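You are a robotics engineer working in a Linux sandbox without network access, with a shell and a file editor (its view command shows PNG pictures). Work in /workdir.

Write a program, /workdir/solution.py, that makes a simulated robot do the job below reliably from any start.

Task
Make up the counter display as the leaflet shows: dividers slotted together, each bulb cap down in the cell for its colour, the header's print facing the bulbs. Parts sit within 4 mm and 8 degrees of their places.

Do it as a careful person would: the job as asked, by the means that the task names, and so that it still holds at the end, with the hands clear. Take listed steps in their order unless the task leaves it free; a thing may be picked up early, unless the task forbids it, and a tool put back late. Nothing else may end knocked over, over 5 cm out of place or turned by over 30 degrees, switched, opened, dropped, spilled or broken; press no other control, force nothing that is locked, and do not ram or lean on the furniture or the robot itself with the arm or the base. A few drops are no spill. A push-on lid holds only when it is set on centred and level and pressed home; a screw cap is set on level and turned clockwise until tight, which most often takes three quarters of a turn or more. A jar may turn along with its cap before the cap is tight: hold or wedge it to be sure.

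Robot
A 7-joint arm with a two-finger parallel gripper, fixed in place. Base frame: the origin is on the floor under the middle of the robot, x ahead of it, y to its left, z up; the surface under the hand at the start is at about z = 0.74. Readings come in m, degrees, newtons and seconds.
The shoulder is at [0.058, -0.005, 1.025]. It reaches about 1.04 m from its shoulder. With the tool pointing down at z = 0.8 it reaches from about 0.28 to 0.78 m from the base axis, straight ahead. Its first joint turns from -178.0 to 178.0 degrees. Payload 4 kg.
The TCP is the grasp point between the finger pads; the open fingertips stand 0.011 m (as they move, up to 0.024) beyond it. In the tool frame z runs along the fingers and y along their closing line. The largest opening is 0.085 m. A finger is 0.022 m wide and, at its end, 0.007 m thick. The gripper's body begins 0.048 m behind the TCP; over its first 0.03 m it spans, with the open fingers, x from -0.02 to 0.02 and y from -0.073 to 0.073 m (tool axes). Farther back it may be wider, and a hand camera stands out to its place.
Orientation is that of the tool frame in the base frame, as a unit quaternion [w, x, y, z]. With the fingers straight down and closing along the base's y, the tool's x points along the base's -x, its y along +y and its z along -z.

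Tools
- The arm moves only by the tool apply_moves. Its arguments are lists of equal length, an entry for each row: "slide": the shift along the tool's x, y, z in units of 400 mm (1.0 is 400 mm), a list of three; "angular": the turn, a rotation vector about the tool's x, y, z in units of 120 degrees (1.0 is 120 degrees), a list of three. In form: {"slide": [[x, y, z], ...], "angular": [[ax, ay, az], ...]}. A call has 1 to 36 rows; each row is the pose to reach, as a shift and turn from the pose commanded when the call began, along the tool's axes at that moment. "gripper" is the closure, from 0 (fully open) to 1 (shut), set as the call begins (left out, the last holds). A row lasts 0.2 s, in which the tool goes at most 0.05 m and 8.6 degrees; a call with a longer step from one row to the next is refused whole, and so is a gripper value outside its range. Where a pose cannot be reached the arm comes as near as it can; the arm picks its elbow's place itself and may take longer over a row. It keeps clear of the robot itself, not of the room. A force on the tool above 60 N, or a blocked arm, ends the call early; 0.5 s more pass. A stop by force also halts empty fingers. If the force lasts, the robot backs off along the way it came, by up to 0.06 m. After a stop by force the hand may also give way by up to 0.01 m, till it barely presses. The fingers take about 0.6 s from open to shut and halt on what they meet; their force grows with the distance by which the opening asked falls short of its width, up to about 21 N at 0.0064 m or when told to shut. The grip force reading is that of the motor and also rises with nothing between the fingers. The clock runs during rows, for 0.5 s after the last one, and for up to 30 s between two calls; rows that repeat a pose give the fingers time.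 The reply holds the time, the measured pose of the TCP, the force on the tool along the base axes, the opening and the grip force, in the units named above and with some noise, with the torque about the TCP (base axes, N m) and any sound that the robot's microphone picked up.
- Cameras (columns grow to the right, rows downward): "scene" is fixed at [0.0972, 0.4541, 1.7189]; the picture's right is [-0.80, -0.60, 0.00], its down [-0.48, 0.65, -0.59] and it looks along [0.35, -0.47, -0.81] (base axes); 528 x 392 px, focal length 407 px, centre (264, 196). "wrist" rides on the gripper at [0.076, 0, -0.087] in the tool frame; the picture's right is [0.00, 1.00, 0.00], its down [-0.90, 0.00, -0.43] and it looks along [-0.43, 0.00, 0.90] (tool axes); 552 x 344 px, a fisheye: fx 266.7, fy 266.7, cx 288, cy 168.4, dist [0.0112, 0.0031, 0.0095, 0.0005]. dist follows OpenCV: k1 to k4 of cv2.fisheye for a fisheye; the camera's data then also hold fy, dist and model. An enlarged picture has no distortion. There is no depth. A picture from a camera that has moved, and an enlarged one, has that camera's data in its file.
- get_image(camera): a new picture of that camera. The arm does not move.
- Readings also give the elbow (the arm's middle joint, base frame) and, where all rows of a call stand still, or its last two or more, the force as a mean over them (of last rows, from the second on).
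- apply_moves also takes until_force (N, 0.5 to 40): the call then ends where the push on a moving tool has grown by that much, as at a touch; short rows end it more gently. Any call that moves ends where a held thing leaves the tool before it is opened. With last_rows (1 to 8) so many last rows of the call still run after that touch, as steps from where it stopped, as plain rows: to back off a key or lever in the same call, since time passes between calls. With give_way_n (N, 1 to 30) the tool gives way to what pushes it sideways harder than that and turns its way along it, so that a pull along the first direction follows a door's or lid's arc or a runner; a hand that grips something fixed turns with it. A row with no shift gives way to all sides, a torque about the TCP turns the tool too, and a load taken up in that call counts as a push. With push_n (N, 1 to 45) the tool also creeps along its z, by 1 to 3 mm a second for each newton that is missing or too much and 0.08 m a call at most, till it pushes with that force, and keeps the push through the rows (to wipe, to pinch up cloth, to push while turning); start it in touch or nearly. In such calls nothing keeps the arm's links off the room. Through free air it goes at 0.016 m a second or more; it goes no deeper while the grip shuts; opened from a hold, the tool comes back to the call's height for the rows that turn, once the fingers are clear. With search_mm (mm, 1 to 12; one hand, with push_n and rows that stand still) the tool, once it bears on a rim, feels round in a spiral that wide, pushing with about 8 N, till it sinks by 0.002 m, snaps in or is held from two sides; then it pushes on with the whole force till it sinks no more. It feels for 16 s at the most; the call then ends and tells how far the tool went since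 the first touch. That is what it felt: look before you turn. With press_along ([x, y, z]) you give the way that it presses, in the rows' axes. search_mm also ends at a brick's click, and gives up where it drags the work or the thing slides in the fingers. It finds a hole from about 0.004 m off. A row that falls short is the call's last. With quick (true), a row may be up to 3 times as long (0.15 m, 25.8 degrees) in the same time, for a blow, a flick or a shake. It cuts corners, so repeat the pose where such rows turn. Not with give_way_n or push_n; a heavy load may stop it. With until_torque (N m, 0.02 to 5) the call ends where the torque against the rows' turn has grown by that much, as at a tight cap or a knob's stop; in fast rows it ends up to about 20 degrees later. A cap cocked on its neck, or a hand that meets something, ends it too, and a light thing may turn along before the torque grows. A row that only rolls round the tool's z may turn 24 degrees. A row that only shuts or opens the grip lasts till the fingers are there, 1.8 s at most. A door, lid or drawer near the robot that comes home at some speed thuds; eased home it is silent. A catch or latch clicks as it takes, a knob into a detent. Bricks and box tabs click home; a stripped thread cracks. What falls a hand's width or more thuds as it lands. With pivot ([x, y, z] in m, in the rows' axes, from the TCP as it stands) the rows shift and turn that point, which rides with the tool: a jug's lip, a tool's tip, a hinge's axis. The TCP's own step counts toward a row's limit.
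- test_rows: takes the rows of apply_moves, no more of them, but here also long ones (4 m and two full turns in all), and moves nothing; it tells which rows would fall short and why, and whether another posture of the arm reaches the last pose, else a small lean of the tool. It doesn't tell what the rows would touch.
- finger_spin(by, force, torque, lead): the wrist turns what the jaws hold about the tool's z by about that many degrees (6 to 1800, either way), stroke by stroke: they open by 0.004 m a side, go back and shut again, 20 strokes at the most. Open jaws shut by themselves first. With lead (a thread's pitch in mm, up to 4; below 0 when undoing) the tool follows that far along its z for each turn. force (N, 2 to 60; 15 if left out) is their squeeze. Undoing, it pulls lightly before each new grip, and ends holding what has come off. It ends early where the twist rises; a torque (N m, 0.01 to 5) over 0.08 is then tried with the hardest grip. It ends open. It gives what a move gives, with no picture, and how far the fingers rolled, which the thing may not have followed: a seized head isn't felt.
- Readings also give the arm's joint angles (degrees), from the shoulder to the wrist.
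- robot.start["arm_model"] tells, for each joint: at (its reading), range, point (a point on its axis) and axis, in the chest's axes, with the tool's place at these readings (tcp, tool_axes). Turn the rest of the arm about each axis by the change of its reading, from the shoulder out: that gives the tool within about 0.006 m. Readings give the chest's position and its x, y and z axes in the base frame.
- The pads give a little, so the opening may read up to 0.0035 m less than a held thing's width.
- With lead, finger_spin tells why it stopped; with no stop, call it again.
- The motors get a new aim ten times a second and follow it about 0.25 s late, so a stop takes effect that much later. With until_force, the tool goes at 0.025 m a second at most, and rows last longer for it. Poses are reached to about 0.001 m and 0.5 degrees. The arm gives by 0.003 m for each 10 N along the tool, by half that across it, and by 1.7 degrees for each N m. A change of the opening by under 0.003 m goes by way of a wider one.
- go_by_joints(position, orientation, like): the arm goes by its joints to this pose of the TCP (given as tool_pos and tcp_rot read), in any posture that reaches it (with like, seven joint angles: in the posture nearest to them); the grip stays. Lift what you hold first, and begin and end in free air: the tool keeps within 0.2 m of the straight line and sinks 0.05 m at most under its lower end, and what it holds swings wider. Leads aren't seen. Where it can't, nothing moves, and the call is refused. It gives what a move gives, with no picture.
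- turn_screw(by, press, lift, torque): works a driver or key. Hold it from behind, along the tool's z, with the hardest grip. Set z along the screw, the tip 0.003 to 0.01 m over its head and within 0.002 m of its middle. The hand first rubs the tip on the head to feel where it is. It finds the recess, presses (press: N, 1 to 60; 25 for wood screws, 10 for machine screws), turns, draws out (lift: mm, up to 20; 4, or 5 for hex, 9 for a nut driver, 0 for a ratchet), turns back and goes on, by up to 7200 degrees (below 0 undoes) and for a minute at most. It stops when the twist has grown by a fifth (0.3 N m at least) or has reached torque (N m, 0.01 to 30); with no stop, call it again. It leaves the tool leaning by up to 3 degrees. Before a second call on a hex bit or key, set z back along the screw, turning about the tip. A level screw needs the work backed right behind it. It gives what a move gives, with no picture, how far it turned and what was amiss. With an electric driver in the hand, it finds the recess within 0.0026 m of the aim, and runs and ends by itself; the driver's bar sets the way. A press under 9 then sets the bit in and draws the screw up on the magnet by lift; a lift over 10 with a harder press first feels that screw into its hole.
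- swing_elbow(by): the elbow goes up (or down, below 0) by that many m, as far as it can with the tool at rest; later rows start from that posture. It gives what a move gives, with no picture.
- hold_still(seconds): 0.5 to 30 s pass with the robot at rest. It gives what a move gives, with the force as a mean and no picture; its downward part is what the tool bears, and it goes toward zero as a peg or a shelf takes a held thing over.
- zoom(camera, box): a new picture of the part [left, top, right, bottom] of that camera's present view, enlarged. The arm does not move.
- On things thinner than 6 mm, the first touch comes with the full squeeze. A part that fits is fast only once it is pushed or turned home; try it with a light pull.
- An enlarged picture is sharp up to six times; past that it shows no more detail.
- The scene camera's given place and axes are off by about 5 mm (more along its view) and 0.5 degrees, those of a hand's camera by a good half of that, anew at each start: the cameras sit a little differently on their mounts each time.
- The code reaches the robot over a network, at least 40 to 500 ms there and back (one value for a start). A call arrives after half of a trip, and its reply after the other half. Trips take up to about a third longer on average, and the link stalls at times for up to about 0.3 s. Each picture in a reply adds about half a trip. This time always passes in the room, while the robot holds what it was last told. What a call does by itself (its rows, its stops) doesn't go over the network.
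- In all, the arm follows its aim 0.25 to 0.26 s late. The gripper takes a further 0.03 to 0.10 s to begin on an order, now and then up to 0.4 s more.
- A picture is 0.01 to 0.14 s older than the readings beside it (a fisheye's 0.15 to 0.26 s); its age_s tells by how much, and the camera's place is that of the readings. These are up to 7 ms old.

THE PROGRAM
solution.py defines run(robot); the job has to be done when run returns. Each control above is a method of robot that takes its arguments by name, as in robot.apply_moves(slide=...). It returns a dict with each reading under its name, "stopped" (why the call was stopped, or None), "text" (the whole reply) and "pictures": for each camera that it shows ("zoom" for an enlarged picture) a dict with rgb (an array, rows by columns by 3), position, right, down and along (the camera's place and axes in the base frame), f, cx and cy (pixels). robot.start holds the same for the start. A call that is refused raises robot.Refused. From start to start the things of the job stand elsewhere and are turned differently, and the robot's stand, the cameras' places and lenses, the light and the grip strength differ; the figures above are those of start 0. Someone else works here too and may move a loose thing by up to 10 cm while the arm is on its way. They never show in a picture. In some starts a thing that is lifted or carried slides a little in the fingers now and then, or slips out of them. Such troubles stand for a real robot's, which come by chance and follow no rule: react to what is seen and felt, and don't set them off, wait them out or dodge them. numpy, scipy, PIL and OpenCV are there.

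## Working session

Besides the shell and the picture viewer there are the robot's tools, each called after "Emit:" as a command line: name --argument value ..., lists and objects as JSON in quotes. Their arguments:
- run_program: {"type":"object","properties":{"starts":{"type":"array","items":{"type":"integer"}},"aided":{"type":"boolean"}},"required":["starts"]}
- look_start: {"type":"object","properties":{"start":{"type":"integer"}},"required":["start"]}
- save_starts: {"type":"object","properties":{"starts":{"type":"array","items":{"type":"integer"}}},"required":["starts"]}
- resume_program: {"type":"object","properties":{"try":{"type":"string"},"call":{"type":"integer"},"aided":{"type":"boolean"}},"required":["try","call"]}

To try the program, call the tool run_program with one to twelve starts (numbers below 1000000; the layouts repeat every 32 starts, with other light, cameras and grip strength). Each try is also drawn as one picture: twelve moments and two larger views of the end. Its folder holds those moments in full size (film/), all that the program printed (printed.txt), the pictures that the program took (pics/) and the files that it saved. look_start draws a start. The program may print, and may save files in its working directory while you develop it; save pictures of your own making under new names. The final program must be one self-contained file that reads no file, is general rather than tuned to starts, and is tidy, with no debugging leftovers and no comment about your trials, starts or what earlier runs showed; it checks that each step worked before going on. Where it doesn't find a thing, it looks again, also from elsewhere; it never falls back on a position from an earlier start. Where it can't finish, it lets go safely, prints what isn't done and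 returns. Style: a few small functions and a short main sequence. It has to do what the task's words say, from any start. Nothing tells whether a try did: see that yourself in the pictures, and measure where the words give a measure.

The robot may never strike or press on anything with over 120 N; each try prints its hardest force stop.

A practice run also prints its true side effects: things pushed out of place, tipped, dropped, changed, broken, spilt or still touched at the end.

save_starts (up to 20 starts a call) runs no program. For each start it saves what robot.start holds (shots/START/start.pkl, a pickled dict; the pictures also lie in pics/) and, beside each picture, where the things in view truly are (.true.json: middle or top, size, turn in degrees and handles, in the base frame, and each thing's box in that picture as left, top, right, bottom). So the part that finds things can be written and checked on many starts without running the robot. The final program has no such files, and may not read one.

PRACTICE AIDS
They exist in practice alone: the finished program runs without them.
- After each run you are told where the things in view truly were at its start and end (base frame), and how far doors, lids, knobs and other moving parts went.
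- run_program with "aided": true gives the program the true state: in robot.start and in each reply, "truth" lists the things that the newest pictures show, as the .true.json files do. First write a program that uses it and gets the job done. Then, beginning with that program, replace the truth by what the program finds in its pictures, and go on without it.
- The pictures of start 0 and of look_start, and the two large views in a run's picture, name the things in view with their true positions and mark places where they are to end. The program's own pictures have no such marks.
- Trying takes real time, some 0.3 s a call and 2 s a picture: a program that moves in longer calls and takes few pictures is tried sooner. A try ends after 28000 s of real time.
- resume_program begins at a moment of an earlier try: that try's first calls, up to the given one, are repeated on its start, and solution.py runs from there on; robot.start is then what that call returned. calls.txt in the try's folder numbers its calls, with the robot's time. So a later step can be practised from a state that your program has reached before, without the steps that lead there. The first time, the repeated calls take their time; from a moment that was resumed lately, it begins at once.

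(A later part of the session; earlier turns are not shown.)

```bash
cd /workdir; cat src/d_find.py src/e_job.py
```

```text
# ---------------------------------------------------------------- finding things

TRAY_HOLES = np.concatenate([strokes((cell + ring(HOLE_RADIUS / np.cos(np.pi / 12), 12) + FLOOR * UP)[::-1], 1)
                             for cell in CELLS])
TRAY_RIM = strokes(box(-TRAY_SIDE, TRAY_SIDE, TRAY_FRONT, TRAY_BACK, RIM), 24)
TRAY_RIM[48:72, :, 2] = BACK_RIM
END_BLUR = 0.001  # how much shorter a card looks at each end, for its cut corners
LIMB = 0.7  # pixels by which a globe's shaded rim makes it look smaller
NECK, CAP, BESIDE_CAP = (np.array([(0, y, -z) for y in across for z in down]) / 1000 for across, down in (
    (range(-9, 10, 3), (24, 26)), (range(-12, 13, 2), range(31, 44, 2)), ((-16, 16), range(25, 50, 2))))


def search_tray(view, centre, half, yaws, step, filled=0):
    """Finds the tray by its outline and, while no cell is filled, by its holes."""
    face, around, outline = (box(-x, x, -y, y) for x, y in ((0.124, 0.093), (0.145, 0.114), (0.131, 0.1)))
    holes = (view.pale(), FLOOR, face, [face], [cell + ring(HOLE_RADIUS, 12) for cell in CELLS])
    layers = [(1 - view.table() if filled else view.pale(), RIM, around, [outline], [])]
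    return search(view, layers + ([] if filled else [holes, holes]), centre, half, yaws, step)


def search_rack(view, slots, centre, half, yaws, step):
    """Finds the rack by the dividers that are still in the given slots."""
    strips = [box(-CARD_SIZE[RACK_SLOTS[y]][0] / 2, CARD_SIZE[RACK_SLOTS[y]][0] / 2, y - 0.004, y + 0.004)
              for y in slots]
    extent = box(-0.14, 0.14, min(slots) - 0.025, max(slots) + 0.025)
    return search(view, [(view.tan(), RACK_FOOT + 0.022, extent, strips, [])], centre, half, yaws, step)


def print_share(view, header):
    """How much of the header's face shows the print's blue, if it stands so."""
    face = np.stack(np.meshgrid(np.arange(-0.1, 0.1, 0.01), 0, np.arange(-0.11, -0.015, 0.01)), -1)[0]
    return sample(view.tinted(225, 20, 0.3, 0.08), view.pixels(placed(header, face))).mean()


def search_header(view, centre, yaws):
    """Finds the rack by the header's white top edge."""
    y = max(RACK_SLOTS)
    edge = (view.pale(), RACK_FOOT + CARD_SIZE["header"][2], box(-0.135, 0.135, -0.008, 0.008),
            [box(-0.122, 0.122, -0.001, 0.001)], [])
    return [(score, pose @ shift(y=-y)) for score, pose in search(view, [edge], centre, 0.13, yaws, 0.0015)]


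def search_strip(view, kind, centre, half, yaws):
    """Finds a divider that lies on its face, on the table or higher up. Returns (contrast, pose of its middle)."""
    x, _, y = np.divide(CARD_SIZE[kind], 2)
    found = [(score, shift(z=z) @ pose) for z in TABLE + np.array([0.002, 0.018, 0.034, 0.05]) for score, pose in search(
        view, [(view.tan(), z, box(-x - 0.02, x + 0.02, -y - 0.005, y + 0.005), [box(-x, x, -y, y)], [])],
        centre, half, yaws, 0.002)]
    return max(found, key=lambda entry: entry[0], default=(0, None))


def fit_tray(views, tray, mount, filled=0, slack=0.0, reaches=(6, 3, 2)):
    """Refines the tray's pose and, given slack, the camera's mount. The pose is None unless the holes and
    each wall's rim were found where the pictures should show them."""
    outline = np.r_[TRAY_RIM, TRAY_HOLES[12 * filled:]] if filled < len(CELLS) else TRAY_RIM[TRAY_RIM[:, 0, 2] == RIM]

    def model(x):
        return [view.remount(mount + x[3:]).pixels(placed(tray @ standing(*x[:3]), outline)) for view in views]

    spread = np.r_[0.01, 0.01, 5, np.repeat([0.004, 0.4], 3) * slack]
    x, found = fit([view.pale() * view.uncovered() for view in views], model, spread, reaches)
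    shown = np.array([np.isfinite(sample(view.uncovered(), marks)).all(1) & view.shows(marks[:, 0])
                      for view, marks in zip(views, model(x))])
    parts = zip(*(np.split(flags, [24, 48, 72, 96], 1) for flags in (found.reshape(shown.shape), shown)))
    parts = [(hits[seen].sum(), seen.sum()) for hits, seen in parts]
    trace('   tray fit', x[:3], [(int(a), int(b)) for a, b in parts]) #DEV
    sure = sum(hits for hits, _ in parts) > 30 and all(hits > 0.4 * seen - 3 for hits, seen in parts)
    return tray @ standing(*x[:3]) if sure else None, mount + x[3:]


def fit_card(view, kind, card, spread=(0.01, 3)):
    """Refines a card's place across its length, and its yaw, by its top edge; None if the edge is not there."""
    length, thickness, _ = CARD_SIZE[kind]
    sides = strokes(box(-length / 2, length / 2, -thickness / 2, thickness / 2), 40).reshape(4, 40, 2, 3)
    across = placed(inv(card), view.origin)[1]
    outline = np.concatenate([sides[i] for i, sign in ((0, -1), (2, 1)) if kind == "header" or sign * across < 0.012])
    x, found = fit([view.card_tone(kind)], lambda x: [view.pixels(placed(card @ standing(0, *x), outline))],
                   np.array(spread), (12, 5, 2))
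    shown = view.shows(view.pixels(placed(card @ standing(0, *x), outline[:, 0])), 2, FINGER_ROW - 5)
    trace('   card fit', x, found.sum(), shown.sum()) #DEV
    return card @ standing(0, *x) if found.sum() > max(8, 0.5 * shown.sum()) else None


def fit_ends(view, kind, card):
    """Refines a card's place along its length by where its edge stops; None if neither end stands out."""
    length, _, height = CARD_SIZE[kind]
    image, offsets, found = view.card_tone(kind), np.arange(-0.045, 0.045, 0.00025), []
    for sign in (1, -1):
        beyond = sign * placed(inv(card), view.origin)[0] > length / 2
        line = np.outer(length / 2 + offsets, sign * X) - (height - CHAMFER if beyond else CHAMFER) * UP
        pixels = view.pixels(placed(card, line))
        shown = view.shows(pixels, 2, FINGER_ROW - 2)
        if shown.sum() < 60 or (beyond and kind == "header"):
            continue
        tones, places = sample(image, pixels[None, shown])[0], offsets[shown]
        inside, outside = np.median(tones[:30]), 0.0
        for _ in range(2):
            excess = np.minimum(tones, inside) - (inside + outside) / 2
            end = places[np.cumsum(np.minimum(excess, 2 * excess)).argmax()]
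            outside = np.interp(end + 0.003, places, tones)
        trace('   end', sign, beyond, round(end * 1000, 1), inside, outside) #DEV
        if inside > 0.1 and outside < 0.4 * inside and places[20] < end < places[-1] - 0.003:
            found.append(sign * (end + END_BLUR))
    return card @ shift(np.mean(found)) if found and np.ptp(found) < 0.005 else None


def fit_strip(view, kind, strip):
    """Refines a lying divider's pose and turns it so that y points to its top edge. None unless both long edges
    and the notches were found."""
    length, _, height = CARD_SIZE[kind]
    image, outline = view.card_tone(kind), strokes(box(-length / 2, length / 2, -height / 2, height / 2), 24)

    def model(x):
        return [view.pixels(placed(strip @ shift(*x[:3]) @ turn((0, *x[3:5])), outline * (1, 1 + x[5], 1)))]

    x, found = fit([image], model, np.array([0.01, 0.01, 0.02, 3, 3, 0.04]), (12, 5, 2))
    strip = strip @ shift(*x[:3]) @ turn((0, *x[3:5]))
    near_notch = np.stack(np.meshgrid(np.arange(-0.007, 0.0071, 0.0005), np.arange(0.003, 0.0101, 0.001), 0), -1)[:, :, 0]
    dips = [sum(np.ptp(sample(image, view.pixels(placed(strip, near_notch * (1, side, 1) + notch * X))).mean(0))
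                for notch in NOTCHES[kind]) for side in (1, -1)]
    trace('   strip fit', x, found.reshape(4, -1).mean(1), dips) #DEV
    if found.reshape(4, -1)[::2].mean(1).min() < 0.65 or abs(x[5]) > 0.2 or not max(dips) > max(0.12, 4 * min(dips)):
        return None
    return strip if (dips[0] > dips[1]) == (kind == "long divider") else strip @ turn(UP, 180)


def read_plan(view):
    """The colours of the leaflet's plan, row by row from the back, and the leaflet's pose; None if not seen."""
    colours, spots = [], []
    for colour, hue in HUES.items():
        mask = view.tinted(*hue, 0.35, 0.3).astype(np.uint8)
        _, _, stats, centres = cv2.connectedComponentsWithStats(mask, connectivity=4)
        for (_, _, width, height, area), centre in zip(stats[1:], centres[1:]):
            if 20 < area < 900 and area > 0.55 * width * height:
                colours.append(colour)
                spots.append(centre)
    spots = np.reshape(spots, (-1, 2))
    plan = placed(shift(z=PLAN_HEIGHT) @ turn(X, 90 - LEAFLET_LEAN), np.array(CELLS) / CELL * PLAN_PITCH)
    for left, right in itertools.permutations(view.at_height(spots, plan[0, 2]), 2):
        leaflet = standing(*(left + right)[:2] / 2, bearing(right - left)) @ shift(y=-plan[0, 1])
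        if abs(norm(right - left) - 3 * PLAN_PITCH) < 0.005 and placed(inv(leaflet), SHOULDER)[1] < 0:
            expected = view.pixels(placed(leaflet, plan))
            misses = norm(expected[:, None] - spots, axis=-1)
            reading = [colours[i] for i in misses.argmin(1)]
            if misses.min(1).max() < 0.22 * norm(expected[1] - expected[0]):
                return reading, leaflet
    return None


def fit_globe(view, colour, centre, spread=(0.01, 0.01, 0.03)):
    """Refines a globe's place by its outline. Also tells which share of the outline was found."""
    def model(x):
        sight = centre + x - view.origin
        right = unit(np.cross(view.axes[1], sight))
        radius = GLOBE - LIMB * norm(sight) / view.picture["f"]
        circle = strokes(ring(radius, 48), 1) @ np.array([right, np.cross(right, unit(sight)), sight])
        return [view.pixels(view.origin + circle + sight * np.sqrt(1 - (GLOBE / norm(sight)) ** 2))]

    size = GLOBE / norm(centre - view.origin) * view.picture["f"]
    x, found = fit([view.rgb @ np.float32(CONTRASTS[colour])], model, np.array(spread), (size / 2.5, size / 6, 2))
    return centre + x, found.mean()


def spot_bulbs(view):
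    """The bulbs that a picture from the hand shows, as (colour, middle of the globe)."""
    step, bulbs = 0.003, []
    for colour, hue in HUES.items():
        plan, places = view.from_above(view.tinted(*hue), view.origin, 0.45, TABLE + 0.04, step)
        inner, outer = (cv2.GaussianBlur(plan, (0, 0), sigma / step) for sigma in (0.013, 0.035))
        score = inner - outer
        for place in places[(score > 0.2) & (score == cv2.dilate(score, np.ones((11, 11))))]:
            centre, found = fit_globe(view, colour, place)
            if found > 0.6 and 0.01 < centre[2] - TABLE < 0.085 and all(norm(centre - c) > GLOBE for _, c in bulbs):
                bulbs.append((colour, centre))
    return bulbs


def find_cap(view, colour, centre, tilt):
    """The pose that fits best for a bulb with this tilt, and how well its neck, its cap and the table
    beside the cap show past the globe."""
    poses = np.array([shift(*centre) @ turn(UP, heading) @ turn(Y, -tilt) for heading in range(360)])
    shares = []
    for image, part in ((view.tinted(*HUES[colour]), NECK), (1 - view.table(), CAP), (view.table(), BESIDE_CAP)):
        points = np.array([placed(pose, part) for pose in poses])
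        shown = norm(np.cross(unit(points - view.origin), centre - view.origin), axis=-1) > GLOBE + 0.001
        shares.append((sample(image, view.pixels(points)) * shown).sum(1) / np.maximum(shown.sum(1), 10))
    best = np.sum(shares, 0).argmax()
    return poses[best], np.array(shares)[:, best]


def fit_bulb(view, colour, centre):
    """A bulb's pose and tilt from a close look. It lies, leans, or stands on the table or in the stock's pad."""
    centre, _ = fit_globe(view, colour, centre)
    pixel = view.pixels(centre)
    if centre[2] < TABLE + GLOBE + 0.008:
        return find_cap(view, colour, view.at_height(pixel, TABLE + GLOBE), LYING)[0], LYING
    on_table = sample(view.table(), view.pixels(centre * [1, 1, 0] + FLOOR * UP + ring(0.028, 36))[None]).mean() > 0.05
    for tilt in (LYING, LEANING):
        pose, (neck, cap, beside) = find_cap(view, colour, centre, tilt)
        trace('   cap', tilt, round(centre[2], 4), on_table, neck.round(2), cap.round(2), beside.round(2)) #DEV
        if neck > 0.5 or (on_table and cap + beside > 1.8):
            return shift(z=0.003) @ pose, LEANING
    feet = [TABLE] if on_table else [SEAT, FLOOR]
    return shift(*view.at_height(pixel, STEM + min(feet, key=lambda z: abs(z + STEM - centre[2])))), 0


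def globe_miss(view, colour, centre):
    """How far a globe is from where it is expected, across the line of sight; None if it is not there."""
    seen, found = fit_globe(view, colour, centre, (0.005, 0.005, 0.005))
    sight = unit(seen - view.origin)
    trace('   globe', found) #DEV
    return view.origin + sight * (sight @ (centre - view.origin)) - centre if found > 0.35 else None


# ---------------------------------------------------------------- what is known of the bench

class Bench:
    """Where the things stand, as last seen."""

    def __init__(self, arm):
        self.arm = arm
        self.tray = self.rack = self.leaflet = self.plan = None
        self.slots, self.loose, self.seated, self.filled = list(RACK_SLOTS), [], [], 0

    def card(self, slot):
        return self.rack @ shift(0, slot, RACK_FOOT + CARD_SIZE[RACK_SLOTS[slot]][2])

    def bulbs(self, colour):
        """The loose bulbs of a colour, the handiest first. Those printed on the leaflet do not count."""
        centres = [centre for c, centre in self.loose if c == colour and norm(centre - SHOULDER) < 0.9
                   and clearance(centre[None], self.arm.keep_off) > 0]
        return sorted(centres, key=lambda centre: norm((centre - self.tray[:3, 3])[:2]) - 20 * centre[2])

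    def forget(self, centre):
        self.loose = [entry for entry in self.loose if norm((entry[1] - centre)[:2]) > 1.2 * GLOBE]

    def obstacles(self, but=None, walls=True, margin=0.005):
        """What the hand must keep off, each with a margin, but for the card of the given slot."""
        solids = [solid(shift(z=TABLE), (-2, -2, -1), (2, 2, 0.4 * margin)), *self.arm.keep_off]
        solids += [card_solid(RACK_SLOTS[slot], self.card(slot), margin) for slot in self.slots if slot != but]
        solids += [solid(shift(*centre), (0, 0, -STEM), (0, 0, 0), GLOBE + 0.004) for _, centre in self.loose]
        solids += [(self.tray @ pose, half, rounding) for pose, half, rounding in self.seated]
        if walls:
            solids += [solid(self.tray, (x0, y0, 0), (x1, y1, top), 0.6 * margin) for x0, x1, y0, y1, top in TRAY_PARTS]
        return solids

    def note_bulbs(self, view):
        """Updates the loose bulbs: those that the view shows, and those that it should show but does not."""
        seen, kept = spot_bulbs(view), []
        for colour, centre in self.loose:
            pixel, sight = view.pixels(centre), unit(centre - view.origin)
            again = any(colour == c and norm(np.cross(sight, other - view.origin)) < GLOBE for c, other in seen)
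            gone = view.shows(pixel, 5) and sample(view.table(), pixel[None, None])[0, 0] > 0.5
            if not again and not gone:
                kept.append((colour, centre))
        self.loose = kept + [(colour, at_rest(view, centre)) for colour, centre in seen]
        for cell in CELLS[:self.filled]:
            self.forget(placed(self.tray, cell))


def card_solid(kind, card, margin):
    length, thickness, height = CARD_SIZE[kind]
    return solid(card, (-length / 2, -thickness / 2, -height), (length / 2, thickness / 2, 0), margin)


def at_rest(view, centre):
    """Moves a globe along its line of sight to the height of a standing or a lying bulb, if it is near that."""
    z = min(TABLE + STEM, TABLE + GLOBE, key=lambda z: abs(z - centre[2]))
    return view.at_height(view.pixels(centre), z) if abs(z - centre[2]) < 0.02 else centre


def crowding(points, solids):
    """A cost for coming too near the obstacles."""
    gap = clearance(points, solids)
    return np.inf if gap < -0.004 else 8000 * max(0.0, 0.002 - gap)


def look_at(arm, target, distance, angle=None, slant=0):
    """A picture of the target from above; unless told otherwise, the wrist turns as little as it can."""
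    arm.travel(viewpoint(target, distance, np.clip(arm.joints[6] + 180, 30, 330) if angle is None else angle, slant))
    return arm.look()


def look_along(arm, pose, distance):
    """A picture from above in which the pose's x axis runs from side to side."""
    angle = (bearing(pose[:3, 0]) - bearing(pose[:3, 3] - SHOULDER) - 90) % 180
    angles = [a for a in (angle, angle + 180) if 20 < a < 340]
    return look_at(arm, pose[:3, 3], distance, min(angles, key=lambda a: abs(a - arm.joints[6] - 180)))


def survey(bench):
    """Finds the rack and the tray, and from the tray's look how the hand's camera sits on its mount."""
    arm, scene = bench.arm, View(bench.arm.robot.start["pictures"]["scene"])
    bench.rack = search_rack(scene, bench.slots[:-1], (0.35, 0.15), 0.7, np.arange(0, 360, 4), 0.004)[0][1]
    guesses = [pose for _, pose in search_tray(scene, (0.35, 0.15), 0.6, np.arange(0, 180, 4), 0.004)[:2]]
    for guess in sorted(guesses, key=lambda pose: norm((pose - bench.rack)[:2, 3])):
        view = look_at(arm, placed(guess, FLOOR * UP), 0.33)
        for _, pose in search_tray(view, guess[:2, 3], 0.15, np.arange(0, 180, 3), 0.003):
            for flip in (0, 180):
                bench.tray, _ = fit_tray([view], pose @ turn(UP, flip), arm.mount, slack=1.0)
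                if bench.tray is not None and calibrate(bench):
                    return
    raise Unfinished("the tray was not found")


def find_rack(bench):
    """Finds the full rack by its dividers, and which way round it stands by the header's print."""
    header = inv(bench.rack) @ bench.card(max(RACK_SLOTS))
    for distance, angle in ((0.38, None), (0.42, 90), (0.42, 270)):
        view = look_at(bench.arm, placed(bench.rack, RACK_FOOT * UP), distance, angle)
        for score, rack in search_rack(view, bench.slots[:-1], bench.rack[:2, 3], 0.18, np.arange(0, 360, 2), 0.003)[:1]:
            bench.rack = max(rack, rack @ turn(UP, 180), key=lambda rack: print_share(view, rack @ header))
            trace('RACK', score, print_share(view, bench.rack @ header), bench.rack[:2, 3], bearing(bench.rack[:, 0])) #DEV
            if score > 0.3 and print_share(view, bench.rack @ header) > 0.25:
                return
    raise Unfinished("the rack was not found")


def calibrate(bench):
    arm, middle = bench.arm, placed(bench.tray, FLOOR * UP)
    aside = turn(UP, bearing(middle - SHOULDER))[:3, 1]
    shots = [(315, 0.30, 0.0, 18), (225, 0.26, 0.06, 0), (135, 0.28, -0.06, -10), (45, 0.30, 0.0, 18)]
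    views = [look_at(arm, middle + off * aside, distance, angle, slant)
             for angle, distance, off, slant in (shots if arm.joints[6] > 0 else shots[::-1])]
    tray, mount = fit_tray(views, bench.tray, arm.mount, slack=1.0, reaches=(9, 4, 2, 2))
    if tray is not None:
        bench.tray, arm.mount = tray, mount
        trace('TRAY', tray[:2, 3], bearing(tray[:, 0]), mount) #DEV
        for view in views:
            bench.note_bulbs(view)
    return tray is not None


def find_tray(bench):
    """Looks for the tray from above, around where it last stood."""
    yaws = bearing(bench.tray[:, 0]) + np.arange(-45, 46, 2)
    for distance, angle in ((0.36, None), (0.42, 90), (0.42, 270)):
        view = look_at(bench.arm, placed(bench.tray, FLOOR * UP), distance, angle)
        for _, guess in search_tray(view, bench.tray[:2, 3], 0.14, yaws, 0.003, bench.filled):
            tray, _ = fit_tray([view], guess, bench.arm.mount, bench.filled, reaches=(9, 4, 2))
            if tray is not None:
                bench.tray = tray
                return
    raise Unfinished("the tray was not found again")


def read_leaflet(bench):
    """Reads the plan of colours, looking beyond the tray in one direction after another."""
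    offset = placed(bench.tray, FLOOR * UP) - SHOULDER
    for azimuth, slant in itertools.product((-12, -28, 5, 25), (25, 15)):
        target = SHOULDER + placed(turn(UP, azimuth), offset + 0.2 * unit(offset * [1, 1, 0]))
        found = read_plan(look_at(bench.arm, target, 0.38 - slant / 800, 25 if bench.arm.joints[6] < 0 else 335, slant))
        if found:
            bench.plan, leaflet = found
            face = leaflet @ shift(z=PLAN_HEIGHT) @ turn(X, -LEAFLET_LEAN)
            bench.arm.keep_off = [solid(face, (-0.342, 0, -0.045), (0.078, 0.15, 0.257), 0.008)]
            trace('PLAN', ''.join(c[0] for c in bench.plan)) #DEV
            return
    raise Unfinished("the leaflet's plan was not found")


def find_bulbs(bench, colour):
    """Looks over the table, first on the side away from the rack, until a bulb of the colour is known."""
    start = bearing(bench.tray[:3, 3] - SHOULDER)
    way = np.sign(wrap(start - bearing(bench.rack[:3, 3] - SHOULDER)))
    for radius, azimuth in itertools.product((0.52, 0.36, 0.66), (35, 65, 10, 90, -20, -50)):
        if bench.bulbs(colour):
            return bench.bulbs(colour)
        target = SHOULDER + placed(turn(UP, start + way * azimuth), (radius, 0, TABLE + STEM - SHOULDER[2]))
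        if clearance(target[None], bench.arm.keep_off) > 0.05:
            bench.note_bulbs(look_at(bench.arm, target, 0.36, 90 if bench.arm.joints[6] < 0 else 270))
        trace('BULBS', [(c[0], p.round(3).tolist()) for c, p in bench.loose]) #DEV
    raise Unfinished(f"no {colour} bulb was found")
```

```bash
cd /workdir; cat src/f_put.py src/g_cards.py src/h_stray.py
```

```text
# ---------------------------------------------------------------- putting a thing into the tray

EASY_REACH = 0.48


def aim(bench, seat, held, outline, measure):
    """Carries the thing in the hand over its seat in the tray's frame and looks at both. held is its pose in
    the tool frame, and is returned as refined by measure(view, pose)."""
    arm = bench.arm
    for _ in range(3):
        arm.load = placed(held, outline)
        arm.travel(shift(z=HOVER - placed(seat, outline)[:, 2].min()) @ bench.tray @ seat @ inv(held))
        view = arm.look()
        tray, seen = fit_tray([view], bench.tray, arm.mount, bench.filled)[0], measure(view, view.tool @ held)
        trace('   held', None if seen is None else (inv(held) @ inv(view.tool) @ seen)[:3, 3], 'tray', None if tray is None else (inv(bench.tray) @ tray)[:2, 3]) #DEV
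        DEV.held(view.tool, held, seen) #DEV
        held = held if seen is None else inv(view.tool) @ seen
        if tray is not None:
            bench.tray = tray
            break
        find_tray(bench)
    return held


def put(bench, seat, held, outline, entry, measure):
    """Lowers the thing in the hand to its seat; entry is how far above it the thing may first touch.
    True once it is down, with the hand still shut."""
    arm = bench.arm
    for width in (4, 5, 7, 9):
        held = aim(bench, seat, held, outline, measure)
        down = bench.tray @ seat @ inv(held)
        if arm.feel(shift(z=entry + 0.004) @ down):
            arm.trim(shift(z=entry + 0.004) @ down)
            arm.feel(shift(z=-entry - 0.008) @ arm.pose, 5.0, 0.003)
        trace('   short of seat', arm.measured[2, 3] - down[2, 3]) #DEV
        if 0.005 < arm.measured[2, 3] - down[2, 3] < entry:
            arm.grope(width)
        if arm.measured[2, 3] - down[2, 3] < 0.005:
            return True
        arm.line(shift(z=0.015) @ arm.pose)
    return False


def put_aside(arm):
    """Lowers the thing in the hand onto a free part of the table that is easy to reach, and lets go."""
    carried, step = shift(*-arm.pose[:3, 3]) @ arm.pose, 0.005
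    azimuth = bearing(arm.pose[:3, 3] - SHOULDER)
    target = SHOULDER + placed(turn(UP, azimuth), (EASY_REACH, 0, TABLE - SHOULDER[2]))
    view = look_at(arm, target, 0.4)
    bare, places = view.from_above(view.table(), target, 0.3, TABLE, step)
    room = step * cv2.distanceTransform(np.pad(bare > 0.5, 1).astype(np.uint8), cv2.DIST_L2, 5)[1:-1, 1:-1]
    merit = np.minimum(room, 0.1) - 0.4 * np.abs(norm((places - SHOULDER)[..., :2], axis=-1) - EASY_REACH)
    spot = places.reshape(-1, 3)[merit.argmax()]
    pose = turn(UP, bearing(spot - SHOULDER) - azimuth) @ carried
    trace('NOTE put aside at', spot, room.ravel()[merit.argmax()]) #DEV
    arm.travel(shift(*spot + (0.07 - placed(pose, arm.load)[:, 2].min()) * UP) @ pose)
    arm.feel(shift(*spot + 0.025 * UP) @ pose, 6.0)
    let_go(arm, arm.opening + 0.015)


def let_go(arm, width):
    """Opens a little and draws the fingers out."""
    arm.load = arm.load[:0]
    arm.grip(width)
    arm.line(shift(z=0.02) @ arm.pose @ shift(z=-0.03))


# ---------------------------------------------------------------- dividers and header

CARD_GAP = 0.019
# How a card is pinched: the grip's depth, the depth of the line that the hand leans about, its leans, its opening.
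PINCHES = {"header": (0.014, 0.007, range(-18, 19, 3), CARD_GAP), "standing": (0.011, 0.016, range(-30, 31, 3), CARD_GAP),
           "lying": (0.011, 0.026, (-50, -45), 0.031)}
ASTRIDE = shift(0, 0.009, -0.018)  # from the pinch to where the fingers have both edges of a lying divider between them
GRIP_OFFSETS = {"long divider": np.arange(-0.091, 0.1, 0.013), "short divider": (-0.062, -0.014, 0, 0.014, 0.062),
                "header": np.arange(-0.108, 0.11, 0.012)}


def card_outline(kind):
    length, _, height = CARD_SIZE[kind]
    return strokes(box(-length / 2, length / 2, -height, 0), 8)[:, 0] @ turn(X, 90)[:3, :3].T


def plan_card_grip(bench, slot, card, seat, pinch):
    """Chooses how to hold a card: (tool in the card's frame, the hand's lean across the card, its seat), or None.
    The lean keeps the hand off the header or brings the card within reach; the card follows it once lifted."""
    kind, (depth, hinge, rolls, opening) = RACK_SLOTS[slot], PINCHES[pinch]
    length, _, height = CARD_SIZE[kind]
    at_card, at_tray = bench.obstacles(slot), bench.obstacles(slot, walls=False)
    wide, narrow = hand_outline(opening), hand_outline(CARD_GAP)
    outline, rise = card_outline(kind), HOVER - seat[2, 3] + height

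    def poses(offset, side, pitch, roll, flip):
        grip = shift(offset, 0, -depth) @ turn(Y, pitch) @ turn(UP, side) @ DOWN @ shift(z=-tips(0))
        return grip, shift(z=-hinge) @ turn(X, roll) @ shift(z=hinge), seat @ turn(UP, flip)

    def costs(offset, side, pitch, roll, flip):
        yield 60 * abs(offset) + 0.7 * abs(pitch) + 0.6 * abs(roll)
        yield 500 * abs(offset) if kind == "header" else sight(offset, side, pitch)
        yield placing(offset, side, pitch, flip)
        grip, lean, place = poses(offset, side, pitch, roll, flip)
        pick = card @ lean @ (ASTRIDE if pinch == "lying" else shift()) @ grip
        yield max(strain(pick), strain(pick @ shift(z=-0.045)), strain(shift(z=0.03) @ pick))
        yield abs(twist(pick) - twist(bench.tray @ place @ grip)) / 60
        yield crowding(np.r_[placed(pick, wide), placed(pick @ shift(z=-0.045), wide),
                             placed(shift(z=0.03) @ card @ lean, outline)], at_card)

    @functools.cache
    def sight(offset, side, pitch):
        grip = poses(offset, side, pitch, 0, 0)[0]
        end = max(placed(inv(grip), [length / 2 * X, -length / 2 * X]), key=lambda point: point[0])
        slant = np.degrees(np.arctan2(CAMERA[0] - end[0], end[2] - CAMERA[2]))
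        return 0.3 * abs(slant - 3) if -6 < slant < 25 else 25

    @functools.cache
    def placing(offset, side, pitch, flip):
        grip, _, place = poses(offset, side, pitch, 0, flip)
        down = bench.tray @ place @ grip
        return max(strain(down), strain(shift(z=rise) @ down)) + crowding(placed(down, narrow), at_tray)

    best = cheapest(itertools.product(GRIP_OFFSETS[kind], (0, 180), range(-35, 36, 5), rolls,
                                      (0,) if kind == "header" else (0, 180)), costs)
    return best and poses(*best)


def find_header_end(bench, slot):
    """Looks closely at one end of the header, as neither shows once the hand is over its middle."""
    card = bench.card(slot)
    for target in sorted(placed(card, [0.087 * X, -0.087 * X]), key=lambda point: -norm(point - bench.tray[:3, 3])):
        view = look_at(bench.arm, target, 0.17)
        seen = fit_card(view, "header", card)
        seen = seen if seen is None else fit_ends(view, "header", seen)
        DEV.card(seen, "header") #DEV
        if seen is not None:
            bench.rack = seen @ inv(card) @ bench.rack
            return True
    return False


def find_card(bench, slot):
    """Looks for the rack from above, by the cards that are still in it."""
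    header, yaws = RACK_SLOTS[slot] == "header", bearing(bench.rack[:, 0]) + np.arange(-40, 41, 2)
    if header and find_header_end(bench, slot):
        return True
    ahead = placed(bench.card(slot), -0.03 * header * Y)
    for distance, angle in ((0.28, None), (0.36, 90), (0.36, 270)):
        view = look_at(bench.arm, ahead, distance, angle)
        found = (search_header(view, ahead[:2], yaws) if header
                 else search_rack(view, bench.slots[:-1], bench.rack[:2, 3], 0.14, yaws, 0.002))
        trace('   rack', [round(float(s), 2) for s, _ in found], found and apart(found[0][1], bench.rack)) #DEV
        if found and found[0][0] > 0.25:
            bench.rack = found[0][1]
            if not header or find_header_end(bench, slot):
                return True
    return False


def lift_card(arm, kind, pose, held):
    """Pinches a card at the tool's pose and lifts it; held is the card's pose in the tool frame. True if it came."""
    if arm.feel(pose) and 0.0012 < arm.grip(0) < 0.009:
        arm.load = placed(held, card_outline(kind))
        if arm.line(shift(z=0.03) @ arm.pose, 0.008):
            return True
    let_go(arm, CARD_GAP)
    return False


def take_card(bench, slot, seat):
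    """Lifts the card out of the rack. Returns its seat and its pose in the tool frame, or None."""
    arm, kind = bench.arm, RACK_SLOTS[slot]
    if not find_card(bench, slot):
        return None
    plan = plan_card_grip(bench, slot, bench.card(slot), seat, "header" if kind == "header" else "standing")
    if plan is None:
        raise Unfinished(f"a {kind} is out of reach")
    grip, lean, place = plan
    arm.travel(bench.card(slot) @ lean @ grip @ shift(z=-0.045), CARD_GAP)
    view = arm.look()
    card = fit_card(view, kind, bench.card(slot))
    if card is None or apart(card, bench.card(slot)) > 0.007:
        return None
    seen = None if kind == "header" else fit_ends(view, kind, card)
    card = card if seen is None else seen
    DEV.card(card, kind) #DEV
    bench.rack = card @ inv(bench.card(slot)) @ bench.rack
    return (place, inv(grip)) if lift_card(arm, kind, card @ lean @ grip, inv(grip)) else None


# ---------------------------------------------------------------- a divider that has fallen over

EDGE_GAP = 0.031


def measure_strip(arm, kind, guess):
    """The pose of a lying divider from a close look, or None."""
    view = look_along(arm, guess, 0.23)
    score, strip = search_strip(view, kind, guess[:2, 3], 0.03, bearing(guess[:, 0]) + np.arange(-8, 9))
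    strip = fit_strip(view, kind, strip) if score > 0.45 else None
    DEV.strip(score, strip, kind) #DEV
    return strip


def find_stray(bench, slot):
    """Looks under the hand, at the rack and at the tray for a divider that lies on its face."""
    arm, kind, looked = bench.arm, RACK_SLOTS[slot], []
    card = bench.card(slot)
    below = shift(*(arm.pose - card)[:2, 3]) @ card
    for place in (below, card, between(card, bench.tray @ shift(z=RIM), 0.5), bench.tray @ shift(z=RIM)):
        if all(norm((place - other)[:2, 3]) > 0.1 for other in looked):
            looked.append(place)
            score, guess = search_strip(look_along(arm, place, 0.34), kind, place[:2, 3], 0.14, np.arange(0, 180, 2))
            trace('   stray', score, guess[:3, 3] if score else '') #DEV
            strip = measure_strip(arm, kind, guess) if score > 0.4 else None
            if strip is not None:
                return strip
    return None


def on_edge(strip):
    """The pose that a lying divider would have if it were stood up on its bottom edge."""
    height = CARD_SIZE["long divider"][2]
    return strip @ shift(0, -height / 2, height)


def rests(kind):
    """Places in the tray's frame where a divider can lie with room under it: from the front wall to the
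    back wall, or across the long dividers."""
    slope = np.degrees(np.arctan2(BACK_RIM - RIM, TRAY_BACK - TRAY_FRONT)) if kind == "long divider" else 0
    offsets = (0.004,) if slope else (-0.008, -0.02)
    return [shift(x, y, (RIM + BACK_RIM) / 2) @ turn(X, slope) @ turn(UP, yaw)
            for x in (0.04, 0.09) for y in offsets for yaw in (90, 270)]


def plan_edge_grip(bench, slot, strip, seat):
    """Chooses how to hold a lying divider between its edges: (tool in its frame, the hand's lean across it, where
    to lay it), or None. Only the fingertips may brush against the next card in the rack."""
    kind, hand, solids = RACK_SLOTS[slot], hand_outline(EDGE_GAP), bench.obstacles(slot)
    (length, _, height), body = CARD_SIZE[kind], hand[hand[:, 2] < tips(EDGE_GAP) - 0.02]
    bare = [solid(bench.rack, (-0.075, -0.1, 0), (0.075, 0.14, RACK_TOP), 0.003)] + bench.obstacles(slot, margin=0.0)[1:]
    places = [rest for rest in rests(kind) if plan_card_grip(bench, slot, on_edge(bench.tray @ rest), seat, "lying")]
    trace('   places', len(places)) #DEV

    def grip(offset, pitch, roll, side):
        room = placed(strip, offset * X)[2] - TABLE - np.sin(np.radians(np.abs([pitch, roll]))) @ (0.011, 0.024)
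        return shift(offset, 0, -min(0.013, room)) @ turn(Y, pitch) @ turn(UP, side) @ DOWN @ shift(z=-tips(height))

    def reaching(pose):
        return max(strain(pose), strain(pose @ shift(z=-0.04)), strain(shift(z=0.04) @ pose))

    @functools.cache
    def picking(offset, pitch, roll, side):
        pick = strip @ turn(X, roll) @ grip(offset, pitch, roll, side)
        cost = reaching(pick) + crowding(placed(pick, hand), bare)
        return cost if cost == np.inf else cost + crowding(
            np.r_[placed(pick, body), placed(pick @ shift(z=-0.03), body)], solids[1:])

    def costs(offset, pitch, roll, side, index):
        on_table = placed(strip, offset * X)[2] < TABLE + 0.008
        yield 100 * abs(offset) + (5 * (abs(pitch) + abs(roll)) if on_table else 0.5 * abs(pitch) + (roll - 12) ** 2 / 15)
        yield picking(offset, pitch, roll, side)
        down = bench.tray @ places[index] @ grip(offset, pitch, roll, side)
        yield reaching(down)
        yield crowding(placed(down, hand), solids)

    offsets = np.linspace(-1, 1, 17) * (length / 2 - 0.003)
    best = cheapest(itertools.product(offsets, range(-40, 41, 8), range(-12, 29, 4), (0, 180), range(len(places))), costs)
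    return best and (grip(*best[:4]), turn(X, best[2]), places[best[4]])


def lay_on_tray(bench, slot, strip, seat):
    """Lifts a lying divider by its edges and lays it across the tray. Returns its pose there, or None.
    One that has flipped round between the pads is let go at a slant, so that it falls flat."""
    arm, (length, _, height) = bench.arm, CARD_SIZE[RACK_SLOTS[slot]]
    plan = plan_edge_grip(bench, slot, strip, seat)
    if plan is None:
        raise Unfinished(f"a fallen {RACK_SLOTS[slot]} is out of reach")
    (grip, lean, rest), outline = plan, strokes(box(-length / 2, length / 2, -height / 2, height / 2), 8)[:, 0]
    pick = strip @ lean @ grip
    arm.travel(pick @ shift(z=-0.04), EDGE_GAP)
    arm.trim(pick @ shift(z=-0.04), np.zeros(3))
    arm.feel(shift(*(arm.pose - arm.measured)[:2, 3]) @ pick, 3.0, 0.003)
    trace('NOTE edge grip off', (arm.measured - pick)[:3, 3]) #DEV
    if not 0.0012 < arm.grip(0) < 1.15 * height:
        let_go(arm, EDGE_GAP)
        return None
    held = inv(shift(z=min(0.003, (arm.measured - pick)[2, 3])) @ grip)
    arm.load = placed(held, outline)
    arm.line(shift(z=0.035) @ arm.pose, 0.008)
    aim(bench, rest, held, outline, lambda view, strip: None)
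    arm.feel(shift(z=-0.004) @ bench.tray @ rest @ inv(held), 3.0)
    if arm.opening < height / 2:
        trace('NOTE flipped') #DEV
        arm.line(shift(z=0.004) @ arm.pose @ held @ turn(X, 30) @ inv(held))
    let_go(arm, EDGE_GAP + 0.004)
    return bench.tray @ rest


def stand_up(arm, card, lean, grip):
    """Squeezes a divider that lies on the tray, with the hand leaning so that its edges slide round, then turns
    it upright. The upper finger keeps still meanwhile, as a stop for the bottom edge. False if something is in the way."""
    hinge, astride = shift(z=PINCHES["lying"][1]), card @ lean @ ASTRIDE @ grip
    arm.travel(astride @ shift(z=-0.045), EDGE_GAP)
    if not arm.feel(astride):
        let_go(arm, EDGE_GAP)
        return False
    arm.trim(astride, np.zeros(3))
    for width in (0.018, 0.0135, 0.009, 0.005):
        arm.grip(width)
        hand = shift(0, width / 2, ASTRIDE[2, 3]) @ grip
        arm.line(card @ lean @ hand)
    return arm.glide([card @ inv(hinge) @ turn(turn_of(lean), share) @ hinge @ hand for share in np.linspace(1, 0, 10)])


def take_stray(bench, slot, strip, seat):
    """Takes a lying divider by way of the tray, where a finger can get under it. Returns as take_card does."""
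    arm, kind = bench.arm, RACK_SLOTS[slot]
    rest = lay_on_tray(bench, slot, strip, seat)
    strip = None if rest is None else measure_strip(arm, kind, rest)
    if strip is None:
        return None
    card = on_edge(rest @ standing(*placed(inv(rest), strip[:3, 3])[:2], bearing((inv(rest) @ strip)[:, 0])))
    plan = plan_card_grip(bench, slot, card, seat, "lying")
    if plan is None:
        return None
    grip, lean, place = plan
    lifted = stand_up(arm, card, lean, grip) and lift_card(arm, kind, card @ grip, inv(grip))
    return (place, inv(grip)) if lifted else None
```

```bash
cd /workdir; cat src/h_bulbs.py src/i_seat.py src/z_main.py; cat build.py; cat dev/ed.py
```

```text
# ---------------------------------------------------------------- bulbs

BULB_GAP, BULB_DEPTH = 0.064, 0.008
ANY_YAW, ACROSS = range(0, 360, 15), (0, 15, 165, 180, 195, 345)
BULB_OUTLINE = np.r_[ring(GLOBE, 8), ring(CAP_RADIUS, 4) - STEM * UP]


def plan_bulb_grip(bench, view, bulb, cell, yaws):
    """Chooses how to hold a bulb: (tool in the bulb's frame, its seat), or None. The hand is pitched to reach
    far, and to take a lying bulb so that it can be turned upright."""
    at_bulb, at_tray = bench.obstacles(), bench.obstacles(walls=False)
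    wide, narrow, now = hand_outline(BULB_GAP), hand_outline(2 * GLOBE + 0.005), bench.arm.joints[6] + 180
    cluttered = 1 - view.table()

    def poses(yaw, pitch, corner):
        grip = turn(UP, yaw) @ turn(Y, pitch) @ DOWN @ shift(z=BULB_DEPTH - tips(2 * GLOBE))
        return grip, shift(*cell + (SEAT + STEM) * UP) @ turn(UP, corner - yaw)

    def costs(yaw, pitch, corner):
        yield pitch ** 2 / 60
        grip, seat = poses(yaw, pitch, corner)
        pick, down = bulb @ grip, bench.tray @ seat @ grip
        yield 110 * (1 + pick[2, 2])
        yield max(strain(pick), strain(pick @ shift(z=-0.06)), strain(shift(z=0.03) @ pick))
        yield max(strain(down), strain(shift(z=HOVER - SEAT) @ down))
        yield (abs(twist(pick) - now) + abs(twist(pick) - twist(down))) / 30
        hand = placed(pick, wide)
        yield crowding(hand, at_bulb)
        yield crowding(placed(shift(z=0.005) @ down, narrow), at_tray)
        low = hand[hand[:, 2] < FLOOR + 0.003]
        yield 2 * sample(cluttered, view.pixels(low)[None]).sum() if len(low) else 0

    best = cheapest(itertools.product(yaws, range(-56, 57, 4), (45, 135, 225, 315)), costs)
    return best and poses(*best)


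def measure_bulb(view, colour, bulb):
    """Finds how far a held bulb has sunk in the fingers."""
    miss, sight = globe_miss(view, colour, bulb[:3, 3]), unit(bulb[:3, 3] - view.origin)
    return None if miss is None else shift(z=miss[2] / (1.1 - sight[2] ** 2)) @ bulb


def lift_bulb(arm, colour, bulb, grip, doubt):
    """Grips and lifts a bulb that must be within doubt of its pose. Returns its pose in the tool frame, or None."""
    arm.travel(bulb @ grip @ shift(z=-0.06), BULB_GAP)
    miss = globe_miss(arm.look(), colour, bulb[:3, 3])
    DEV.bulb(bulb, miss) #DEV
    if miss is None or norm(miss) > doubt:
        return None
    bulb = shift(*0.6 * miss[:2]) @ bulb
    if arm.feel(bulb @ grip) and 0.038 < arm.grip(0) < 0.05:
        held = inv(arm.measured) @ bulb
        arm.load = placed(held, BULB_OUTLINE)
        if arm.line(shift(z=0.03) @ arm.pose, 0.012):
            return held
    let_go(arm, BULB_GAP)
    return None


def seat_bulb(bench, colour, seat, held):
    """Puts the bulb in the hand into its cell. True if it stays there once it is let go."""
    arm = bench.arm
    if not put(bench, seat, held, BULB_OUTLINE, FLOOR - SEAT, lambda view, bulb: measure_bulb(view, colour, bulb)):
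        put_aside(arm)
        return False
    centre = placed(arm.measured, held[:3, 3]) * [1, 1, 0] + (SEAT + STEM) * UP
    let_go(arm, 2 * GLOBE + 0.005)
    miss = globe_miss(arm.look(), colour, centre)
    trace('   seated miss', None if miss is None else (miss * 1000).round(1)) #DEV
    return miss is not None and norm(miss) < 0.0035


def bring_bulb(bench, colour, centre, cell):
    """One try at bringing the bulb last seen at the centre to the cell. A bulb that cannot be turned upright
    from where it rests is first laid somewhere better. False if the hand has not touched it."""
    view = look_at(bench.arm, centre, 0.22)
    bench.forget(centre)
    bench.note_bulbs(view)
    near = [other for other in bench.bulbs(colour) if norm((other - centre)[:2]) < 0.04]
    if not near:
        return False
    bulb, tilt = fit_bulb(view, colour, near[0])
    bench.forget(bulb[:3, 3])
    direct = tilt != LEANING and plan_bulb_grip(bench, view, bulb, cell, ACROSS if tilt else ANY_YAW)
    if not direct:
        bulb = shift(*bulb[:3, 3]) @ turn(UP, bearing(bulb[:3, 0]))
    plan = direct or plan_bulb_grip(bench, view, bulb, cell, ACROSS)
    held = plan and lift_bulb(bench.arm, colour, bulb, plan[0], 0.003 if direct else 0.008)
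    if held is None:
        bench.loose.append((colour, bulb[:3, 3]))
        return False
    if not direct:
        put_aside(bench.arm)
    elif seat_bulb(bench, colour, plan[1], held):
        bench.seated.append(solid(plan[1], (0, 0, -STEM), (0, 0, 0), GLOBE))
        bench.filled += 1
    return True


def set_bulb(bench, colour):
    """Fills the next cell with a bulb of the colour."""
    arm, index, misses = bench.arm, bench.filled, 0
    for _ in range(10):
        known = find_bulbs(bench, colour)
        try:
            handled = bring_bulb(bench, colour, known[misses // 2 % len(known)], CELLS[index])
        except Slipped:
            trace('NOTE bulb slipped') #DEV
            handled = True
            let_go(arm, BULB_GAP)
        if bench.filled > index:
            return
        misses = 0 if handled else misses + 1
        if handled:
            bench.note_bulbs(look_at(arm, arm.pose[:3, 3] * [1, 1, 0] + (TABLE + GLOBE) * UP, 0.3))
    raise Unfinished(f"a {colour} bulb could not be put into its cell")


# ---------------------------------------------------------------- seating the cards

def stands_seated(bench, kind, seat):
    """Looks from the side, where a raised end shows as a shift of the divider's top edge."""
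    card = bench.tray @ seat
    target = min(placed(card, [0.13 * Y, -0.13 * Y]), key=lambda point: abs(norm(point - SHOULDER) - 0.5))
    view = look_at(bench.arm, target, 0.19)
    tray, _ = fit_tray([view], bench.tray, bench.arm.mount)
    card = card if tray is None else tray @ seat
    seen = fit_card(view, kind, card)
    ends = np.outer((-0.5, 0.5), CARD_SIZE[kind][0] * X)
    trace('   seated ends', None if seen is None else (placed(inv(card) @ seen, ends)[:, 1] * 1000).round(1)) #DEV
    return seen is not None and np.abs(placed(inv(card) @ seen, ends)[:, 1]).max() < 0.004


def seat_divider(bench, kind, seat, held):
    """Puts the divider in the hand into the tray, and lifts it again if it is not down at both ends."""
    arm, entry = bench.arm, RIM - FLOOR if kind == "long divider" else CARD_SIZE[kind][2]
    for _ in range(3):
        if not put(bench, seat, held, card_outline(kind), entry, lambda view, card: fit_ends(view, kind, card)):
            break
        released = arm.measured
        let_go(arm, 0.013)
        if stands_seated(bench, kind, seat):
            return
        trace('NOTE divider not seated') #DEV
        arm.travel(released @ shift(z=-0.045), CARD_GAP)
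        if not lift_card(arm, kind, released, held):
            raise Slipped(f"a {kind} could not be lifted again")
    raise Unfinished(f"a {kind} would not go in")


def seat_header(bench, seat, held):
    """Lowers the header before the tray's back wall, leans it on the wall and eases it down into the slot.
    Where a corner bears on the slot's end, the torque tells which way to go."""
    arm = bench.arm
    aim(bench, seat, held, card_outline("header"), lambda view, card: None)
    down, (along, back) = bench.tray @ seat @ inv(held), bench.tray[:3, :2].T
    before = shift(*(BACK_RIM - SEAT - 0.006) * UP - 0.005 * back) @ down
    if arm.feel(before, 2.0):
        arm.trim(before)
    arm.line(shift(*0.009 * back) @ arm.pose, 0.003)
    rest = arm.torque @ back
    for _ in range(60):
        if arm.measured[2, 3] - down[2, 3] < 0.02:
            arm.feel(shift(z=-0.024) @ arm.pose)
            break
        arm.follow([shift(z=-0.002) @ arm.pose] * 2)
        torque = arm.torque @ back - rest
        trace('   header at', ((arm.measured - down)[:3, 3] @ bench.tray[:3, :3] * 1000).round(1), arm.force, (arm.torque @ bench.tray[:3, :3]).round(2)) #DEV
        if abs(torque) > 0.12:
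            lifted = shift(z=0.004) @ arm.pose
            arm.follow([lifted] + [shift(*0.004 * np.sign(torque) * along) @ lifted] * 2)
    trace('   short of seat', arm.measured[2, 3] - down[2, 3]) #DEV
    if arm.measured[2, 3] - down[2, 3] > 0.012:
        raise Unfinished("the header would not go in")
    let_go(arm, 0.013)
    view = look_along(arm, bench.tray @ shift(z=FLOOR) @ turn(UP, 90), 0.36)
    trace('NOTE header print', print_share(view, bench.tray @ seat), fit_card(view, "header", bench.tray @ seat) is not None) #DEV
    if print_share(view, bench.tray @ seat) < 0.25:
        raise Unfinished("the header's print is not seen behind the bulbs")


def set_card(bench, slot, seat):
    """Takes the card from its slot in the rack to its seat in the tray, and goes after it if it slips."""
    kind = RACK_SLOTS[slot]
    for attempt in range(8):
        try:
            strip = find_stray(bench, slot) if attempt and kind != "header" else None
            taken = take_card(bench, slot, seat) if strip is None else take_stray(bench, slot, strip, seat)
            if taken is None:
                continue
            seat_header(bench, *taken) if kind == "header" else seat_divider(bench, kind, *taken)
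            bench.slots.remove(slot)
            bench.seated.append(card_solid(kind, seat, 0.0))
            return
        except Slipped:
            trace('NOTE card slipped') #DEV
            let_go(bench.arm, CARD_GAP)
    raise Unfinished(f"a {kind} could not be taken")


# ---------------------------------------------------------------- the job

def make_up_display(bench):
    survey(bench)
    read_leaflet(bench)
    find_rack(bench)
    top = FLOOR + CARD_SIZE["long divider"][2]
    for slot, y in ((0.042, CELL / 2), (0.084, -CELL / 2)):
        set_card(bench, slot, shift(0, y, top))
    for slot, x in ((0.0, -CELL), (-0.042, 0), (-0.084, CELL)):
        set_card(bench, slot, shift(x, 0, top) @ turn(UP, 90))
    for colour in bench.plan:
        set_bulb(bench, colour)
    set_card(bench, max(RACK_SLOTS), shift(0, HEADER_SLOT, SEAT + CARD_SIZE["header"][2]))


def withdraw(arm):
    """Sets down what the hand still holds and raises the hand clear of everything."""
    with contextlib.suppress(Unfinished, Slipped):
        if len(arm.load):
            put_aside(arm)
    with contextlib.suppress(Unfinished):
        look_at(arm, arm.pose[:3, 3] * [1, 1, 0] + TABLE * UP, 0.4)


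def run(robot):
    bench = Bench(Arm(robot))
    try:
        make_up_display(bench)
    except (Unfinished, Slipped, robot.Refused) as trouble:
        left = [RACK_SLOTS[slot] for slot in bench.slots] + ["bulb"] * (len(CELLS) - bench.filled)
        print(f"Not finished: {trouble}. Not in place:", ", ".join(f"{left.count(k)} x {k}" for k in sorted(set(left))))
        withdraw(bench.arm)
import sys; sys.path.insert(0,'/workdir/dev')
from lib import source
if len(sys.argv)>1 and sys.argv[1]=='final':
    t=source()
else:
    t=source(True)+(open(sys.argv[1]).read() if len(sys.argv)>1 else '')
    t+='''

import sys; sys.path.insert(0,'/workdir/dev')
import wrap as DEV
trace=DEV.trace
_run=run
def run(robot):
    import traceback,time
    t0=time.time()
    try: _run(DEV.Rec(robot))
    except Exception: traceback.print_exc(file=sys.stdout)
    print('calls',DEV.REC.n,'real s',round(time.time()-t0))
'''
compile(t,'solution.py','exec'); open('/workdir/solution.py','w').write(t); print(len(t.splitlines()),'lines')
def sub(f,a,b):
    f='/workdir/'+(f if '/' in f else 'src/'+f); t=open(f).read(); assert t.count(a)==1,(f,a,t.count(a)); open(f,'w').write(t.replace(a,b))
def cut(f,a,b,new):
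    f='/workdir/'+(f if '/' in f else 'src/'+f); t=open(f).read(); assert t.count(a)==1,(f,a,t.count(a)); i=t.index(a); j=t.index(b,i+1) if b else len(t); open(f,'w').write(t[:i]+new+t[j:])
```

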